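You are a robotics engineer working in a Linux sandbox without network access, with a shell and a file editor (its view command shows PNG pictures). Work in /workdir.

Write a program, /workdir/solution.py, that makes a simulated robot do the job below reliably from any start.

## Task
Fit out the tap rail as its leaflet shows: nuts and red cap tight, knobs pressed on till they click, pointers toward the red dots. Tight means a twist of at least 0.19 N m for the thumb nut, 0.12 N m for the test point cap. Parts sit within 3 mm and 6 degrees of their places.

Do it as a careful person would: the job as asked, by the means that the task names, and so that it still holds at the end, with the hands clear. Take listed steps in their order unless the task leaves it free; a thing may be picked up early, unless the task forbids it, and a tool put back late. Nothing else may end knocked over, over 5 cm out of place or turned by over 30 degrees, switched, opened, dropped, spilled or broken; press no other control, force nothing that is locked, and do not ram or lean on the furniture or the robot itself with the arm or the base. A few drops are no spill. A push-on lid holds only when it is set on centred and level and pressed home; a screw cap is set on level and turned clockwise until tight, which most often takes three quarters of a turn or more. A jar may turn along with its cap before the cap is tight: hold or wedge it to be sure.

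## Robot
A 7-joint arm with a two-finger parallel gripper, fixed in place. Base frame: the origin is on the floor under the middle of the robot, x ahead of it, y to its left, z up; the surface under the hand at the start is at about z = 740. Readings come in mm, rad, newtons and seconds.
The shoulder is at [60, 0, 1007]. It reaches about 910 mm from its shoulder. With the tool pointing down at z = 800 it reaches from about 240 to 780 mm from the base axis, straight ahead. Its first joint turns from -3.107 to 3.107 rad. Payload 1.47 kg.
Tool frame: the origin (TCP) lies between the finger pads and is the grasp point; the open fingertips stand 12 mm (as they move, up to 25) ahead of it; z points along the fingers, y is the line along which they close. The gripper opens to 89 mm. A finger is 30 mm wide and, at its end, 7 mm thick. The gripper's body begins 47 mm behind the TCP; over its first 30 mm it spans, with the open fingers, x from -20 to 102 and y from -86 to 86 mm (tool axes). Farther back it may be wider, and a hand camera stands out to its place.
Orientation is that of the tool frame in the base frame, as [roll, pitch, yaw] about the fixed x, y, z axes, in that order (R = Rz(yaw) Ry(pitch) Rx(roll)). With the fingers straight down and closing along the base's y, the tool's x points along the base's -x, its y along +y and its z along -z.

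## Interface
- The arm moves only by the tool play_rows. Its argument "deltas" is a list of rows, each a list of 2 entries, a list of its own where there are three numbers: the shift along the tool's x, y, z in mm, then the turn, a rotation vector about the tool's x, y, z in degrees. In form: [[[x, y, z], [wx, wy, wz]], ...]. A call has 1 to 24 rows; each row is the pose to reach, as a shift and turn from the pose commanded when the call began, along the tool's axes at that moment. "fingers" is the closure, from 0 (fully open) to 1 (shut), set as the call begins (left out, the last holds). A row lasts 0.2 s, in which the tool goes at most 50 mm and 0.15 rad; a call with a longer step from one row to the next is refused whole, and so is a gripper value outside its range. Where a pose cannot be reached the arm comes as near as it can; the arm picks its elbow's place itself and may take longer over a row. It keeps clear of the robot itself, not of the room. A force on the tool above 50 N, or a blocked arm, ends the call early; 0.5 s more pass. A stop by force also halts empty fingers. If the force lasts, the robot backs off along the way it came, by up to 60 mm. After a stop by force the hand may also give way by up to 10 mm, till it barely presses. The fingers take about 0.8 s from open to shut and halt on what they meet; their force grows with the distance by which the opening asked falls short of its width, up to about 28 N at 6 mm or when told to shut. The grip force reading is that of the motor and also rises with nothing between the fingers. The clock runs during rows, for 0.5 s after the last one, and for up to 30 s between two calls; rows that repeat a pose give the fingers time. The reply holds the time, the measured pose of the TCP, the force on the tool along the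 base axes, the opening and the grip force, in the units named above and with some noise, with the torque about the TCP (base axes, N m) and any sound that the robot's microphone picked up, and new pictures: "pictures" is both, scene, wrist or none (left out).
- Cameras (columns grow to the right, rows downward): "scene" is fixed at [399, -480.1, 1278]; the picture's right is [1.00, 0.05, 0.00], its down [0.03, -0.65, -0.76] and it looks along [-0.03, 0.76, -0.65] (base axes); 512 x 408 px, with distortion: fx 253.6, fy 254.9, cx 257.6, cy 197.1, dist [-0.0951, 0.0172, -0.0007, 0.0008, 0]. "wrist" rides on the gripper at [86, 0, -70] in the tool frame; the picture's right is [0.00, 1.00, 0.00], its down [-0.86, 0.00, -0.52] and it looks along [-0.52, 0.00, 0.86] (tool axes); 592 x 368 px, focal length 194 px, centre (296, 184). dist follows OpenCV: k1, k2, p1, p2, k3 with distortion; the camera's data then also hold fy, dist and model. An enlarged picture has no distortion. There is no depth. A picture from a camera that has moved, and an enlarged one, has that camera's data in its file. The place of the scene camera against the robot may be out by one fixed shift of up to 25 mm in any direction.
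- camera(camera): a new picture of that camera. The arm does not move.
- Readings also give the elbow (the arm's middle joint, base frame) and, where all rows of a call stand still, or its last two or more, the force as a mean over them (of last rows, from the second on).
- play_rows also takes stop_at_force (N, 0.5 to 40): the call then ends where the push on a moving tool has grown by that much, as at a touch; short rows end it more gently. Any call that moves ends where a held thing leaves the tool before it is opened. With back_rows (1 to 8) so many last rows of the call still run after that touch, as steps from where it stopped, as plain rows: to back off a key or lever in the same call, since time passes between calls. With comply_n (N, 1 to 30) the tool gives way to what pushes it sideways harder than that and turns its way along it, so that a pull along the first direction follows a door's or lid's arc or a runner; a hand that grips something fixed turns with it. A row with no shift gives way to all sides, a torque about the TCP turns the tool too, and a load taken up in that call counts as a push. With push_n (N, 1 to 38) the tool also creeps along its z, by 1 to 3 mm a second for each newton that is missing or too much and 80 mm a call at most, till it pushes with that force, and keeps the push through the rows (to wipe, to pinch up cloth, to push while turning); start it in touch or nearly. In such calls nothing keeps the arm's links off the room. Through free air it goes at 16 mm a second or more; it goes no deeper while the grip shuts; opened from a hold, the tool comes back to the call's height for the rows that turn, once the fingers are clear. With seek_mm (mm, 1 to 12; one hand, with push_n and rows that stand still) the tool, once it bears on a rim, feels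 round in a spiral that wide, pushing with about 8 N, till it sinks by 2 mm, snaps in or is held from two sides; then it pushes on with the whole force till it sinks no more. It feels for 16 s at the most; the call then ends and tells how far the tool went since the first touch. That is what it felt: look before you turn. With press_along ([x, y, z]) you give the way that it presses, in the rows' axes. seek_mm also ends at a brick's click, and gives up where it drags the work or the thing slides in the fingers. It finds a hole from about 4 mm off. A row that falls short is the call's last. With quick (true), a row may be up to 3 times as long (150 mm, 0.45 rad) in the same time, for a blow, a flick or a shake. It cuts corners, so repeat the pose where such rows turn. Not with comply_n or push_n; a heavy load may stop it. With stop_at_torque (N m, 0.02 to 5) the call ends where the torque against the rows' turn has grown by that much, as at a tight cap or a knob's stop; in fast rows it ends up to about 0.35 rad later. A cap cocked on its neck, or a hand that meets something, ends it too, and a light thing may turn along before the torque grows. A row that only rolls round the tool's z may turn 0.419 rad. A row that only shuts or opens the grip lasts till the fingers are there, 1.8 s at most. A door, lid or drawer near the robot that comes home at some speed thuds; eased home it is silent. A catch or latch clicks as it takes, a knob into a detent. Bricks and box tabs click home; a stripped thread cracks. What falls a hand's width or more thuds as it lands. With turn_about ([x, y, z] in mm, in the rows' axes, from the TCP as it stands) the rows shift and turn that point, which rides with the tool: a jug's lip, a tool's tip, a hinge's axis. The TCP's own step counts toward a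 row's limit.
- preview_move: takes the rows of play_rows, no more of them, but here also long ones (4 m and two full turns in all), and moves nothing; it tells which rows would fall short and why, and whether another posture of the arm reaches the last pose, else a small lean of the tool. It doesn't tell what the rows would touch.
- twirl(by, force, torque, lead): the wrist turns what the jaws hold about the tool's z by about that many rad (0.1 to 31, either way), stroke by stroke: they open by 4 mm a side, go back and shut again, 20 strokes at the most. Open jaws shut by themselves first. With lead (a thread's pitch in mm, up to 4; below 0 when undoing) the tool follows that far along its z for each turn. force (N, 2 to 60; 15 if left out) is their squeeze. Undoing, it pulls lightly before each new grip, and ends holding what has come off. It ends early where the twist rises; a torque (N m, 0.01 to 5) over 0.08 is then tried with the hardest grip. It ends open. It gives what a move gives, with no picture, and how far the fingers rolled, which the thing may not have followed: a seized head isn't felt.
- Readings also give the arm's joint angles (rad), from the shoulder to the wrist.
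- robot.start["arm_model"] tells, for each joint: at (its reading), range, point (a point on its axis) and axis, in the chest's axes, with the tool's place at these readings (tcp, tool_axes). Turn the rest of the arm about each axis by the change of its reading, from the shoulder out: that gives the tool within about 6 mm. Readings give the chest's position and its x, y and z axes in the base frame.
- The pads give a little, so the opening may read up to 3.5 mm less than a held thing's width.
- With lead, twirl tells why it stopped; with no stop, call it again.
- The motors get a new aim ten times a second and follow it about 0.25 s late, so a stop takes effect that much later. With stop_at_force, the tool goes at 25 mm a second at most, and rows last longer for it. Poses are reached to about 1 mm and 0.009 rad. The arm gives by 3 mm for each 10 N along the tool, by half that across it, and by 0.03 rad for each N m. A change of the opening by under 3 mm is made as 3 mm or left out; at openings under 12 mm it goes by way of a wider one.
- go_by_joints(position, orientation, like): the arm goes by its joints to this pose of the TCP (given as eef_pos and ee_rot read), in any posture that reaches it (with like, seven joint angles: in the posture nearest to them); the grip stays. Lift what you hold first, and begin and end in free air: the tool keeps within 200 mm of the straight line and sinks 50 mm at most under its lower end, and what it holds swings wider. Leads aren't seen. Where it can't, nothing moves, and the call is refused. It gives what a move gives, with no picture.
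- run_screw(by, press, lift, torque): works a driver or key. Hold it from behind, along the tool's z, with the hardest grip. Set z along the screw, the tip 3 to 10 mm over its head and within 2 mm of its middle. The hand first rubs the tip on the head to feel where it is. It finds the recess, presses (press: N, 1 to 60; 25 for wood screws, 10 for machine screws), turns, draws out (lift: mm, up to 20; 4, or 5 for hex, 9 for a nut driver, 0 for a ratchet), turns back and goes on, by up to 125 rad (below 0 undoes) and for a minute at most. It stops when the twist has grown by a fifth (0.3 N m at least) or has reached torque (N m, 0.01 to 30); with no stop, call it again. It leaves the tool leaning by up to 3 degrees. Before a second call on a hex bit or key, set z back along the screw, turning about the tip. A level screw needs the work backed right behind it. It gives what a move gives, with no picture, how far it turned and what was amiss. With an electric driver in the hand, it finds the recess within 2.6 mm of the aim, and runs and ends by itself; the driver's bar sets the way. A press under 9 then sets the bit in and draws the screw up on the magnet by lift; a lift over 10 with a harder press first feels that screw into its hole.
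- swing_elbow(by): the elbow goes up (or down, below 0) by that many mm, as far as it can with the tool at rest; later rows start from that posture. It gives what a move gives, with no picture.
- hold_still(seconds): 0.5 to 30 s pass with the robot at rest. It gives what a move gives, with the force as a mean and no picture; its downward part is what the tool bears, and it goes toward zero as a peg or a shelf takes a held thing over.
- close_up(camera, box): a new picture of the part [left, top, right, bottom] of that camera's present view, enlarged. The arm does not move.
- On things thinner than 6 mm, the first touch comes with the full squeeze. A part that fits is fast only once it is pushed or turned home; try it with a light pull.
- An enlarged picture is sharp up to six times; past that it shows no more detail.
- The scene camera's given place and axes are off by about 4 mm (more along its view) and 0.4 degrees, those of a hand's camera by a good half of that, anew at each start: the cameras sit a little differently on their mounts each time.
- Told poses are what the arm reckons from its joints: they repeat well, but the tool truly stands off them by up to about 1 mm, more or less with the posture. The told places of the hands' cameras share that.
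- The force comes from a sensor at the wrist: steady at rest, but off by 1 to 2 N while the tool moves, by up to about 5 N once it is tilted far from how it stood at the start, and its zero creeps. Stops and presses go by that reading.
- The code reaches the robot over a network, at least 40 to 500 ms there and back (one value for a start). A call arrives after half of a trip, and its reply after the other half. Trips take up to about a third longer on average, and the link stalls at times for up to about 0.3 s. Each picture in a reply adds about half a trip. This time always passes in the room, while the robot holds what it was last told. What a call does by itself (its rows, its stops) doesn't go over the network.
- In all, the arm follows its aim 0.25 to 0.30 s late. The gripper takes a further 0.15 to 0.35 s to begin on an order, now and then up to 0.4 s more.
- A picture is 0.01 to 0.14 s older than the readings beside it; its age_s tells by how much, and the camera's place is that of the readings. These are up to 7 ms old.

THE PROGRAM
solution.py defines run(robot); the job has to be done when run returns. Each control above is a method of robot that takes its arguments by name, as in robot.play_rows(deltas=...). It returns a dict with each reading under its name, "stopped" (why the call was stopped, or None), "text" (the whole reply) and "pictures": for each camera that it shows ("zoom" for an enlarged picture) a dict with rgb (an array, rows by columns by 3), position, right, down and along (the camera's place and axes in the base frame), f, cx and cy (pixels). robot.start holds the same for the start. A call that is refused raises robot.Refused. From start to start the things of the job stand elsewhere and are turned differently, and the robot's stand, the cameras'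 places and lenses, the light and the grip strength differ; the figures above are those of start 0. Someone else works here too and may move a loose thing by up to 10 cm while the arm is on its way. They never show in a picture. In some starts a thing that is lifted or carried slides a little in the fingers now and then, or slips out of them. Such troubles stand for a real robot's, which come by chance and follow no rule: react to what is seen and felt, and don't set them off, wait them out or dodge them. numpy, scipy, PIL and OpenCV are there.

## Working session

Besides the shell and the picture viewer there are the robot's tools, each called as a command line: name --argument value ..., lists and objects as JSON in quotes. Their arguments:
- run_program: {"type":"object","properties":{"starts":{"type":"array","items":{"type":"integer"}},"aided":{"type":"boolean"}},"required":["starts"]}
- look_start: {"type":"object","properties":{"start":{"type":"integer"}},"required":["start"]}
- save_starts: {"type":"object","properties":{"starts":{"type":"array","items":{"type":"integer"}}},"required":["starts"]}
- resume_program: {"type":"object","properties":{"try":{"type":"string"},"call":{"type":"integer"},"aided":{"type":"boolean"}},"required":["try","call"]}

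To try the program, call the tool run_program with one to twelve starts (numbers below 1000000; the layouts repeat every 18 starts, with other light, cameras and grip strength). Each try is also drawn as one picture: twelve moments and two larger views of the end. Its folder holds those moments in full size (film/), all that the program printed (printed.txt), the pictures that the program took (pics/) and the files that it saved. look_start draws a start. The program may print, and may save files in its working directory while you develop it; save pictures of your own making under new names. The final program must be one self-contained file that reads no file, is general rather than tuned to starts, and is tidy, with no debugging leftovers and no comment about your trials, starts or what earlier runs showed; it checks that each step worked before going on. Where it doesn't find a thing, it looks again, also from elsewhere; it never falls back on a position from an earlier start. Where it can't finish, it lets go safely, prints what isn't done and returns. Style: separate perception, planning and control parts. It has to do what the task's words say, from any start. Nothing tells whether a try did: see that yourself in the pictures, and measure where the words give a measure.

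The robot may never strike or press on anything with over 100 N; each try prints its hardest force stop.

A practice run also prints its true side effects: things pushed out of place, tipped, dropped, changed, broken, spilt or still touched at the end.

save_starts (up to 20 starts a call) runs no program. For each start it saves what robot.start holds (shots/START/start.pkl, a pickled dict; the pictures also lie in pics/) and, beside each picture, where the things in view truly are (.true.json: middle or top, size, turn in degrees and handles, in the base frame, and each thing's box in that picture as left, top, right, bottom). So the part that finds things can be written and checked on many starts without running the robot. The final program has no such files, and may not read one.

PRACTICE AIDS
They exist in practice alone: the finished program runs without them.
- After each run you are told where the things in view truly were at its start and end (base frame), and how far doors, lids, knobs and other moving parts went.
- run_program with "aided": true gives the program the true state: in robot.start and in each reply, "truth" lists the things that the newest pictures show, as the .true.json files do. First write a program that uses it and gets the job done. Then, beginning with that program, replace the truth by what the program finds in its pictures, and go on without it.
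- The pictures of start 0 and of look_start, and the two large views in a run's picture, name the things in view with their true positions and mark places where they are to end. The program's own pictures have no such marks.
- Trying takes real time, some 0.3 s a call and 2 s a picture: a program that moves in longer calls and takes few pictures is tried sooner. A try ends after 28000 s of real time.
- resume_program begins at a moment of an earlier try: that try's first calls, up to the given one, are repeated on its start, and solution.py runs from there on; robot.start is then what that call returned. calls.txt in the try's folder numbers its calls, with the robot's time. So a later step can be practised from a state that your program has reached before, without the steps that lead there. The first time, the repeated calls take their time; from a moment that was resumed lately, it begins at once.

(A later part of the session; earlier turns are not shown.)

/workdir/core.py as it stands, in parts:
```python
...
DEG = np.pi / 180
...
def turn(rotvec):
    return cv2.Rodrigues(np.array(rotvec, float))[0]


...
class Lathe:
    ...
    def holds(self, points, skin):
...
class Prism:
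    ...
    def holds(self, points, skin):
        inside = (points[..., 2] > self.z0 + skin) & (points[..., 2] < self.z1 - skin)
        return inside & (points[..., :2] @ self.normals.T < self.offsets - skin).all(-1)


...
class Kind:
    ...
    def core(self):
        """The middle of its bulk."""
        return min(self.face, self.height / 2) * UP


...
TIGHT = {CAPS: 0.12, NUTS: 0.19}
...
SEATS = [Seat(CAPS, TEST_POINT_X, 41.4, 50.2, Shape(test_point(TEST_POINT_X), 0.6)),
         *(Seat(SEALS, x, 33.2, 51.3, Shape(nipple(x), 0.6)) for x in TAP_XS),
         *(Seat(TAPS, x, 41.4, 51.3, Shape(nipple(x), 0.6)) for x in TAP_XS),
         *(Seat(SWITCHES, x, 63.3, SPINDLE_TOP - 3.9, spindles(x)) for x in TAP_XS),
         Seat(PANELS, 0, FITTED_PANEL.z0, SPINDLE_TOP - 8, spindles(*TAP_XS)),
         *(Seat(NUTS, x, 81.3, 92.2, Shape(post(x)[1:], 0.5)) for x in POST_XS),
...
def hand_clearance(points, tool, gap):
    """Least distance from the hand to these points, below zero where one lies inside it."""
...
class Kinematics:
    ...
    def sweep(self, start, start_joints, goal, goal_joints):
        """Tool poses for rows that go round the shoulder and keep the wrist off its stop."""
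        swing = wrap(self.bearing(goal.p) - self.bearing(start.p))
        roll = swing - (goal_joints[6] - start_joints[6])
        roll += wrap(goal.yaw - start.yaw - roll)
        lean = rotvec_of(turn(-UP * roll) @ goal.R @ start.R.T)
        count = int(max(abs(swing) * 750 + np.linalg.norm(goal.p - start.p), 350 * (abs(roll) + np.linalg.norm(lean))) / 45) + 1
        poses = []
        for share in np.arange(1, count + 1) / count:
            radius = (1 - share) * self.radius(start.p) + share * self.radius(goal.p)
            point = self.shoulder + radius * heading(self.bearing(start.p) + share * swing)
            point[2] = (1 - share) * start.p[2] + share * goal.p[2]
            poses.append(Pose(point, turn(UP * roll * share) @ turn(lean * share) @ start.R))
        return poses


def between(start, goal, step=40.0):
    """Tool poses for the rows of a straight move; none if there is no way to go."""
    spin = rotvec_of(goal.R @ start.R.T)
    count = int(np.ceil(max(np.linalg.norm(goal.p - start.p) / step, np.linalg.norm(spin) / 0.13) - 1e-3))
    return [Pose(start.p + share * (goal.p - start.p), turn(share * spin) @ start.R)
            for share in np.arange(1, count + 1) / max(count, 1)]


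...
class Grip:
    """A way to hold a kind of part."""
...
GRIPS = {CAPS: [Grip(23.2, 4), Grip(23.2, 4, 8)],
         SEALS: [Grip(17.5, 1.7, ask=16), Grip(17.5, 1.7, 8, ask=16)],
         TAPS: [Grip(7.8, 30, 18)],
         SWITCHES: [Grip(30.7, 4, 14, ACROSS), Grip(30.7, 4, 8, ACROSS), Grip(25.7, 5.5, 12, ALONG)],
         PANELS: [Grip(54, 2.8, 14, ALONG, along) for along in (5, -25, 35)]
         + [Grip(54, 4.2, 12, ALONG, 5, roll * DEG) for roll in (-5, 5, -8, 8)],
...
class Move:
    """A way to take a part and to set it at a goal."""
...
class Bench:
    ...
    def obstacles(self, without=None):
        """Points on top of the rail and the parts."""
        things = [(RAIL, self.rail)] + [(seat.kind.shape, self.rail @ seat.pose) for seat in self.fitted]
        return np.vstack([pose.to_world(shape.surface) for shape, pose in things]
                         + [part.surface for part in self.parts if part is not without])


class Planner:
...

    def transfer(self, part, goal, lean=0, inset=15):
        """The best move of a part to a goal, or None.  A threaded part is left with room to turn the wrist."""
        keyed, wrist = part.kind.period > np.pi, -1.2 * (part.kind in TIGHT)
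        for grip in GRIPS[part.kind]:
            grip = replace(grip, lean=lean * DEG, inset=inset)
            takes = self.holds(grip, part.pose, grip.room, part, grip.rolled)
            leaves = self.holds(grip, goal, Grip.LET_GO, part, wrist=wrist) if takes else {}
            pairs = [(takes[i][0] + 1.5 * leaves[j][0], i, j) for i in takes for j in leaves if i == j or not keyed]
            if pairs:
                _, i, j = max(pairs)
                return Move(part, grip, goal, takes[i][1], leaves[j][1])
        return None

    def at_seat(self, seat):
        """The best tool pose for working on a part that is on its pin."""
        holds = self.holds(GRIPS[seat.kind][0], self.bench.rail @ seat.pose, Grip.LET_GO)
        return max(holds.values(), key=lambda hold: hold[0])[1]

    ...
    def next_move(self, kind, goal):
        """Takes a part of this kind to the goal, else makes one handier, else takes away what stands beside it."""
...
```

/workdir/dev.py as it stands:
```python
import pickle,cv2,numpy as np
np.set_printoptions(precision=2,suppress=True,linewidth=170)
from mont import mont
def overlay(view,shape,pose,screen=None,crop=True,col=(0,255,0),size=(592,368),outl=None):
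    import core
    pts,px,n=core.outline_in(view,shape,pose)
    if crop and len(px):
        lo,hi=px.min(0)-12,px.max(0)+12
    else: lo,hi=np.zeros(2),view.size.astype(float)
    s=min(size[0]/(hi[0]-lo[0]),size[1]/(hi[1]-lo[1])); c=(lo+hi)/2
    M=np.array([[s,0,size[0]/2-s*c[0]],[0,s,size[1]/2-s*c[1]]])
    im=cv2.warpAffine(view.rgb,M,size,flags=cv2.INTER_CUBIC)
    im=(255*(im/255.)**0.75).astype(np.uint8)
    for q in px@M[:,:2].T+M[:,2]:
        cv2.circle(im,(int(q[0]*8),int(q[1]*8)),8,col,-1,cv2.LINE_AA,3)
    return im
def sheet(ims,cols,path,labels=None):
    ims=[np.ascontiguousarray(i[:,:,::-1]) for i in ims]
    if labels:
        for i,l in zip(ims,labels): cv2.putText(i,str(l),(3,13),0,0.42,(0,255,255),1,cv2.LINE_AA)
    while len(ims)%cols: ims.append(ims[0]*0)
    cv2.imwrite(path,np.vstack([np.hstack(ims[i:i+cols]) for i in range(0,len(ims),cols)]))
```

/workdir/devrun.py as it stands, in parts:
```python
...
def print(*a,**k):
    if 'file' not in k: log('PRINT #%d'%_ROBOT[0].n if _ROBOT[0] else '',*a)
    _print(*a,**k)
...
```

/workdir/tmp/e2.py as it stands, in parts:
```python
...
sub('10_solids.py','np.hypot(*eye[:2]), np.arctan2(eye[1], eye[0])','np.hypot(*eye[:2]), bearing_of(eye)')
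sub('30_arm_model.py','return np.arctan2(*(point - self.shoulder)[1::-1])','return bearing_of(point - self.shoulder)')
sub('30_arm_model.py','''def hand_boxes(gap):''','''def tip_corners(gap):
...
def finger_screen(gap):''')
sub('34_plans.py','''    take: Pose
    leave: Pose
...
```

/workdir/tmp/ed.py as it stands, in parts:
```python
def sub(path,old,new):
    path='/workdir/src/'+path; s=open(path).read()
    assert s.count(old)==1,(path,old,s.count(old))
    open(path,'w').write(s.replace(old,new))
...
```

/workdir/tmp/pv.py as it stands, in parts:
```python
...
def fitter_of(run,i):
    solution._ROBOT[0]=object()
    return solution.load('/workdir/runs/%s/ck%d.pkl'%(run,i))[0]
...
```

```bash
cd /workdir; cat devrun.py; cat tmp/pv.py | head -60; grep -n -i "switch" runs/052_start51/log.txt | head -30
```

```text
# ---- development harness ----
import pickle, os, io, time as _time
np.set_printoptions(precision=2, suppress=True, linewidth=170)
_ROBOT=[None]; _LOG=[None]
class _P(pickle.Pickler):
    def persistent_id(self, o):
        if o is _ROBOT[0] and o is not None: return 'robot'
        for i,k in enumerate(KINDS):
            if o is k: return 'k%d'%i
        for i,k in enumerate(SEATS):
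            if o is k: return 's%d'%i
        if isinstance(o,type) and globals().get(o.__name__) is o and o.__module__==__name__: return 'c'+o.__name__
class _U(pickle.Unpickler):
    def persistent_load(self, i):
        return _ROBOT[0] if i=='robot' else {'k':KINDS,'s':SEATS}[i[0]][int(i[1:])] if i[0] in 'ks' else globals()[i[1:]]
def dump(o,name):
    with open(name,'wb') as f: _P(f).dump(o)
def load(name): return _U(open(name,'rb')).load()
def log(*a):
    if _LOG[0]: print(*[round(float(x),2) if isinstance(x,(float,np.floating)) else x for x in a],file=_LOG[0],flush=True)
class Spy:
    def __init__(s,robot,n=0): s._r=robot; s.start=robot.start; s.Refused=robot.Refused; s.n=n; s.t=0
    def __getattr__(s,name):
        f=getattr(s._r,name)
        def g(**k):
            try: r=f(**k)
            except s.Refused as e:
                s.n+=1; log('    REFUSED',name,str(e)[:150]); raise
            s.n+=1; s.t=r.get('time',s.t)
            st=r.get('stopped')
            if st and 'as was asked' not in st and 'torque asked' not in st: log('    STOP #%d'%s.n,name,st[:200])
            if r.get('heard'): log('    HEARD #%d'%s.n,r['heard'])
            if 'seek_mm' in k: log('    SEEK',r['text'].split('chest axes')[1].split('\n',1)[1:])
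            return r
        return g
def _wrap(owner,name,show):
    f=owner[name] if isinstance(owner,dict) else getattr(owner,name)
    def g(*a,**k):
        r=f(*a,**k)
        if _LOG[0] and (name!='feel' or r): log('  ',name,*show(r,*a,**k))
        return r
    if isinstance(owner,dict): owner[name]=g
    else: setattr(owner,name,g)
def lean_of(T): return round(np.degrees(np.arctan2(T.R[2,0],-T.R[2,2])))
_G=globals(); _LV=[0]
def _held(r,v,k,e):
    s,p=refine([v],k.shape,r[1],np.array([3,1,3,.1,.1,0 if k.turned else .05]),r[1].R)
    d=e.inverse()@p
    return r[0],v.tool.R.T@(r[1].p-e.p),wrap(r[1].yaw-e.yaw)/DEG,'| free',s,v.tool.R.T@(p.p-e.p),v.tool.R.T@rotvec_of(p.R@e.R.T)/DEG
_wrap(_G,'sight_held',_held)
_wrap(_G,'sight_pin',lambda r,v,a,p,rail:(r.p-rail.p,))
_wrap(_G,'sight_seated',lambda r,v,s,rail:(r[0],r[1].p-s.pose.p,r[1].yaw/DEG))
_wrap(_G,'calibrate',lambda r,v,rail:(len(v),r[1].p,r[1].yaw/DEG,r[2]))
_wrap(_G,'fit_rail',lambda r,v,g:(r[0],r[1].p))
def _parts(b): return ['%s %.2f %.0f,%.0f;'%(p.kind.name[:7],p.score,*p.pose.p[:2]) for p in b.parts]
_wrap(Scout,'survey',lambda r,s,n:(n,*_parts(s.bench)))
_wrap(Scout,'look_at',lambda r,s,p:(p.kind.name,p.pose.p[:2],'->',*((r[1].score,r[1].pose.p-p.pose.p,wrap(r[1].pose.yaw-p.pose.yaw,p.kind.period or 1e-9)/DEG) if r[1] else ('GONE',))))
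_wrap(Planner,'next_move',lambda r,s,k,g:('none',) if r is None else (r.part.kind.name,'direct' if r.goal is g else 'RELOCATE to %s'%r.goal.p,'tilt',round(r.part.pose.tilt/DEG),'->',round(r.goal.tilt/DEG),'grip %.0f+%.0f'%(r.grip.width,r.grip.room),'lean',lean_of(r.take),'->',lean_of(r.leave),'clear',hand_clearance(s.bench.obstacles(r.part),r.take,r.grip.width+r.grip.room),hand_clearance(s.bench.clutter,r.take,r.grip.width+r.grip.room)))
_wrap(Handler,'grasp',lambda r,s,m,v:('gap',s.arm.gap,s.arm.reading['gripper_force'],s.in_hand.p,'foot z',(m.take@s.in_hand).p[2]-s.bench.level))
_wrap(PartFinder,'examine',lambda r,s,k,v,p:('#%d'%_ROBOT[0].n,k.name,p[:2],'->',r.score,r.middle,'axis',r.pose.R[:,2]))
_wrap(Handler,'put_down',lambda r,s,t:('#%d'%_ROBOT[0].n,))
_wrap(Handler,'holds_something',lambda r,s:(r,s.arm.gap))
_wrap(Handler,'travel',lambda r,s,g:(s.arm.joints,)) if 0 else None
_wrap(Arm,'feel',lambda r,s,g,*a:('met at',s.pose.p-g.p,s.force,np.array(s.reading['ft_torque']))) if os.environ.get('FEEL','1') else None
_wrap(Arm,'press',lambda r,s,f,fl,till_click=False:(f,'over floor',r-fl,'left',s.force))
_wrap(Arm,'twist',lambda r,s,t:(r,))
_wrap(Arm,'twirl',lambda r,s,*a:(r[1],(r[0] or '')[:30],s.pose.p[2]))
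_wrap(Fitter,'insert',lambda r,s,seat,h:(r.p-seat.pose.p,))
_complete=Fitter.complete
def complete(self,seat):
    i=SEATS.index(seat); R=_ROBOT[0]
    self.handler.scout.scene=None
    dump((self,R.n),'ck%d.pkl'%i); log('SEAT',i,seat.name,'call',R.n,'t',R.t,'real',round(_time.time()-_T0[0]),'j',self.arm.joints)
    _complete(self,seat)
Fitter.complete=complete
_print=print
def print(*a,**k):
    if 'file' not in k: log('PRINT #%d'%_ROBOT[0].n if _ROBOT[0] else '',*a)
    _print(*a,**k)
_look=HandCamera.look
def look_and_keep(self,target,zoom):
    v=_look(self,target,zoom)
    with open('views.pkl','ab') as f: _P(f).dump((_ROBOT[0].n,cv2.imencode('.png',v.rgb)[1],v.camera,v.tool,v.f,v.centre,self.arm.gap))
    return v
HandCamera.look=look_and_keep
def views_of(run):
    f=open('/workdir/runs/%s/views.pkl'%run,'rb'); out={}
    while True:
        try: n,rgb,cam,tool,fl,c,gap=_U(f).load()
        except EOFError: return out
        v=View(dict(rgb=cv2.imdecode(rgb,1),f=fl,cx=c[0]+.5,cy=c[1]+.5),cam,tool); v.screens=[(finger_screen(gap),tool)]; v.gap=gap; out[n]=v
_run=run; _T0=[0]; RESUME=None; LAST=19
def resumed(R):
    fitter,R.n=load('/workdir/runs/%s/ck%d.pkl'%RESUME)
    if not hasattr(fitter.bench,'fallen'): fitter.bench.fallen=set()
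    if not hasattr(fitter.bench,'bumps'): fitter.bench.bumps=[]
    fitter.handler.scout.misses=[]
    return fitter
def run(robot):
    R=_ROBOT[0]=Spy(robot); _LOG[0]=open('log.txt','w'); _T0[0]=_time.time()
    if not RESUME or not robot.start['time']: return _run(R)
    fitter=resumed(R)
    try:
        for seat in SEATS[RESUME[1]:LAST]: fitter.complete(seat)
    except Setback as e: print('Stopped',e)
    fitter.handler.back_off(); fitter.handler.scout.rise()
from dev import *
import json,sys,solution
from solution import *
def fitter_of(run,i):
    solution._ROBOT[0]=object()
    return solution.load('/workdir/runs/%s/ck%d.pkl'%(run,i))[0]
import builtins; print=builtins.print
80:SEAT 7 spark switch at x = -70 on the rail call 309 t 581.2 real 674 j [ 0.13  0.35  0.05  1.9  -0.02  0.9   0.02]
81:   next_move spark switch direct tilt 0 -> 0 grip 31+14 lean 0 -> 0 clear 60.0 -6.44
82:   look_at spark switch [ 505.53 -140.77] -> 0.8 [1.34 0.29 0.05] -0.16
89:SEAT 8 spark switch at x = 0 on the rail call 334 t 625.4 real 716 j [ 0.32  0.49  0.12  1.7  -0.07  0.96  0.47]
90:   next_move spark switch direct tilt 0 -> 0 grip 31+14 lean 0 -> 0 clear 28.6 28.78
91:   look_at spark switch [720.13   5.16] -> 0.76 [ 0.81  0.37 -0.37] -0.39
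98:SEAT 9 spark switch at x = 70 on the rail call 359 t 667.9 real 755 j [ 0.2   0.41  0.12  1.83 -0.05  0.92  0.34]
99:   next_move spark switch direct tilt 0 -> 0 grip 31+14 lean 0 -> 0 clear 14.24 -14.73
100:   look_at spark switch [755.06 -73.19] -> 0.75 [ 1.22 -0.76  0.03] 0.42
102:PRINT #364 spark switch at x = 70 on the rail: the fingers met something over the spark switch
104:   examine #382 spark switch [756.28 -73.95] -> 0.78 [755.39 -73.7  747.37] axis [-0. -0.  1.]
105:   next_move spark switch direct tilt 0 -> 0 grip 26+12 lean 0 -> 0 clear 34.26 -0.73
106:   look_at spark switch [755.39 -73.7 ] -> 0.72 [0.2  0.3  0.61] -0.28
```

```bash
cd /workdir; grep -H "next_move" runs/04[5-9]_*/log.txt runs/05*_*/log.txt | awk '{ if ($NF+0 < -3) print }' | sed 's/runs\///; s/log.txt: *next_move//' | sort -k1,1 | awk '{print}' | head -70; grep -h "next_move" runs/05*_*/log.txt | wc -l
```

```text
046_start49/ spark switch direct tilt 0 -> 0 grip 31+14 lean 0 -> 0 clear 47.98 -6.48
052_start51/ spark switch direct tilt 0 -> 0 grip 31+14 lean 0 -> 0 clear 14.24 -14.73
052_start51/ spark switch direct tilt 0 -> 0 grip 31+14 lean 0 -> 0 clear 60.0 -6.44
052_start61/ spark switch direct tilt 0 -> 0 grip 31+14 lean 0 -> 0 clear 23.14 -4.02
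052_start62/ spark switch direct tilt 0 -> 0 grip 31+14 lean 0 -> 0 clear 30.36 -4.54
052_start65/ spark switch direct tilt 0 -> 0 grip 31+14 lean 0 -> 0 clear 40.09 -8.99
052_start67/ spark switch direct tilt 0 -> 0 grip 31+14 lean 0 -> 0 clear 60.0 -6.23
052_start68/ knob direct tilt 0 -> 0 grip 34+14 lean 0 -> 0 clear 60.0 -4.43
052_start69/ knob direct tilt 0 -> 0 grip 34+14 lean 0 -> 0 clear 60.0 -6.48
052_start69/ spark switch direct tilt 0 -> 0 grip 31+14 lean 0 -> 0 clear 14.54 -13.97
052_start69/ spark switch direct tilt 0 -> 0 grip 31+14 lean 0 -> 0 clear 60.0 -6.22
282
```

```bash
cd /workdir; cat > tmp/e.py <<'EOF'
from tmp.ed import *
between('34_plans.py','    def transfer(self, part, goal, lean=0, inset=15):','    def at_seat(self, seat):','''    def move_with(self, grip, part, goal):
        """The best move of a part to a goal in one grip, or None.  A threaded part leaves the wrist room to turn."""
        keyed, wrist = part.kind.period > np.pi, -1.2 * (part.kind in TIGHT)
        takes = self.holds(grip, part.pose, grip.room, part, grip.rolled)
        leaves = self.holds(grip, goal, Grip.LET_GO, part, wrist=wrist) if takes else {}
        pairs = [(takes[i][0] + 1.5 * leaves[j][0], i, j) for i in takes for j in leaves if i == j or not keyed]
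        if not pairs:
            return None
        _, i, j = max(pairs)
        return Move(part, grip, goal, takes[i][1], leaves[j][1])

    def transfer(self, part, goal, lean=0, inset=15):
        """A move of a part to a goal, or None: in the best grip that keeps off the clutter, whose height is a guess."""
        cramped = None
        for grip in GRIPS[part.kind]:
            move = self.move_with(replace(grip, lean=lean * DEG, inset=inset), part, goal)
            if move and hand_clearance(self.bench.clutter, move.take, grip.width + grip.room) > -10:
                return move
            cramped = cramped or move
        return cramped

''')
sub('30_arm_model.py','''        count = int(max(abs(swing) * 750 + np.linalg.norm(goal.p - start.p), 350 * (abs(roll) + np.linalg.norm(lean))) / 45) + 1
''','''        way = max(abs(swing) * 750 + np.linalg.norm(goal.p - start.p), 350 * (abs(roll) + np.linalg.norm(lean)))
        count = int(way / 45) + 1
''')
EOF
cat tmp/ed.py; ./py tmp/e.py; echo "" > exp.py; ./mkexp; awk 'length>120{print FILENAME": "FNR}' core.py; grep -n "def at_seat" -B26 -A4 src/34_plans.py
```

```text
def sub(path,old,new):
    path='/workdir/src/'+path; s=open(path).read()
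    assert s.count(old)==1,(path,old,s.count(old))
    open(path,'w').write(s.replace(old,new))
def between(path,a,b,new):
    path='/workdir/src/'+path; s=open(path).read(); assert s.count(a)==1,(path,a,s.count(a)); i=s.index(a); j=s.index(b,i) if b else len(s)
    open(path,'w').write(s[:i]+new+s[j:])
162-        obstacles = obstacles[np.linalg.norm((obstacles - pose.p)[:, :2], axis=1) < 200 + 200 * grip.lean]
163-        tools = [grip.tool(pose, pose.yaw + t) @ roll for t in grip.turns or np.arange(0, 360, 10) * DEG]
164-        merits = [self.merit(tool, grip.width + room, obstacles, wrist) for tool in tools]
165-        return {i: (merit, tool) for i, (merit, tool) in enumerate(zip(merits, tools)) if merit is not None}
166-
167-    def move_with(self, grip, part, goal):
168-        """The best move of a part to a goal in one grip, or None.  A threaded part leaves the wrist room to turn."""
169-        keyed, wrist = part.kind.period > np.pi, -1.2 * (part.kind in TIGHT)
170-        takes = self.holds(grip, part.pose, grip.room, part, grip.rolled)
171-        leaves = self.holds(grip, goal, Grip.LET_GO, part, wrist=wrist) if takes else {}
172-        pairs = [(takes[i][0] + 1.5 * leaves[j][0], i, j) for i in takes for j in leaves if i == j or not keyed]
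173-        if not pairs:
174-            return None
175-        _, i, j = max(pairs)
176-        return Move(part, grip, goal, takes[i][1], leaves[j][1])
177-
178-    def transfer(self, part, goal, lean=0, inset=15):
179-        """A move of a part to a goal, or None: in the best grip that keeps off the clutter, whose height is a guess."""
180-        cramped = None
181-        for grip in GRIPS[part.kind]:
182-            move = self.move_with(replace(grip, lean=lean * DEG, inset=inset), part, goal)
183-            if move and hand_clearance(self.bench.clutter, move.take, grip.width + grip.room) > -10:
184-                return move
185-            cramped = cramped or move
186-        return cramped
187-
188:    def at_seat(self, seat):
189-        """The best tool pose for working on a part that is on its pin."""
190-        holds = self.holds(GRIPS[seat.kind][0], self.bench.rail @ seat.pose, Grip.LET_GO)
191-        return max(holds.values(), key=lambda hold: hold[0])[1]
192-
```

```bash
cd /workdir; cat > tmp/t.py <<'EOF'
from tmp.pv import *
for run in ('052_start51','052_start69'):
    f=fitter_of(run,9); seat=SEATS[9]
    m=f.planner.next_move(seat.kind,f.bench.rail@seat.pose)
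    print(run,m.grip.width,m.grip.room,hand_clearance(f.bench.clutter,m.take,m.grip.width+m.grip.room),hand_clearance(f.bench.obstacles(m.part),m.take,m.grip.width+m.grip.room))
EOF
./py tmp/t.py
python3 - <<'EOF'
import ast,sys
src=open('/workdir/core.py').read()
t=ast.parse(src)
names={}
for n in ast.walk(t):
    if isinstance(n,ast.Name) and isinstance(n.ctx,ast.Load): names[n.id]=names.get(n.id,0)+1
    if isinstance(n,ast.Attribute) and isinstance(n.ctx,ast.Load): names[n.attr]=names.get(n.attr,0)+1
defs=[]
for n in ast.walk(t):
    if isinstance(n,(ast.FunctionDef,ast.ClassDef)): defs.append(n.name)
    if isinstance(n,ast.Name) and isinstance(n.ctx,ast.Store): defs.append(n.id)
    if isinstance(n,ast.Attribute) and isinstance(n.ctx,ast.Store): defs.append(n.attr)
    if isinstance(n,(ast.Import,ast.ImportFrom)): defs+= [a.asname or a.name for a in n.names]
print('unused:',sorted({d for d in defs if d not in names}))
# unused args/locals per function
for fn in ast.walk(t):
    if isinstance(fn,ast.FunctionDef):
        loads={n.id for n in ast.walk(fn) if isinstance(n,ast.Name) and isinstance(n.ctx,ast.Load)}
        stores={n.id for n in ast.walk(fn) if isinstance(n,ast.Name) and isinstance(n.ctx,ast.Store)}|{a.arg for a in fn.args.args}
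        u=stores-loads-{'_','self'}
        if u: print(fn.name,fn.lineno,u)
EOF
grep -n -i -E "pickle|open\(|debug|trial|start [0-9]|layout|TODO|truth" core.py
```

```text
052_start51 25.7 12 -0.01171365234981181 34.39938314290847
052_start69 25.7 12 -0.07380352110223498 34.568519148034575
unused: ['_', '__init__', '__matmul__', 'run']
edges 155 {'eye'}
edges 175 {'eye'}
holds 178 {'skin'}
```

```bash
cd /workdir; rm -rf tmp/src_v6; cp -r src tmp/src_v6; ./mkcore; cp core.py solution.py; python3 -c "import solution; print(solution.run)"; wc -l solution.py; md5sum solution.py
```

```text
<function run at 0x7f10b7a8fd80>
2212 solution.py
55fe89739535e85030b4f3594d8229e5  solution.py
```

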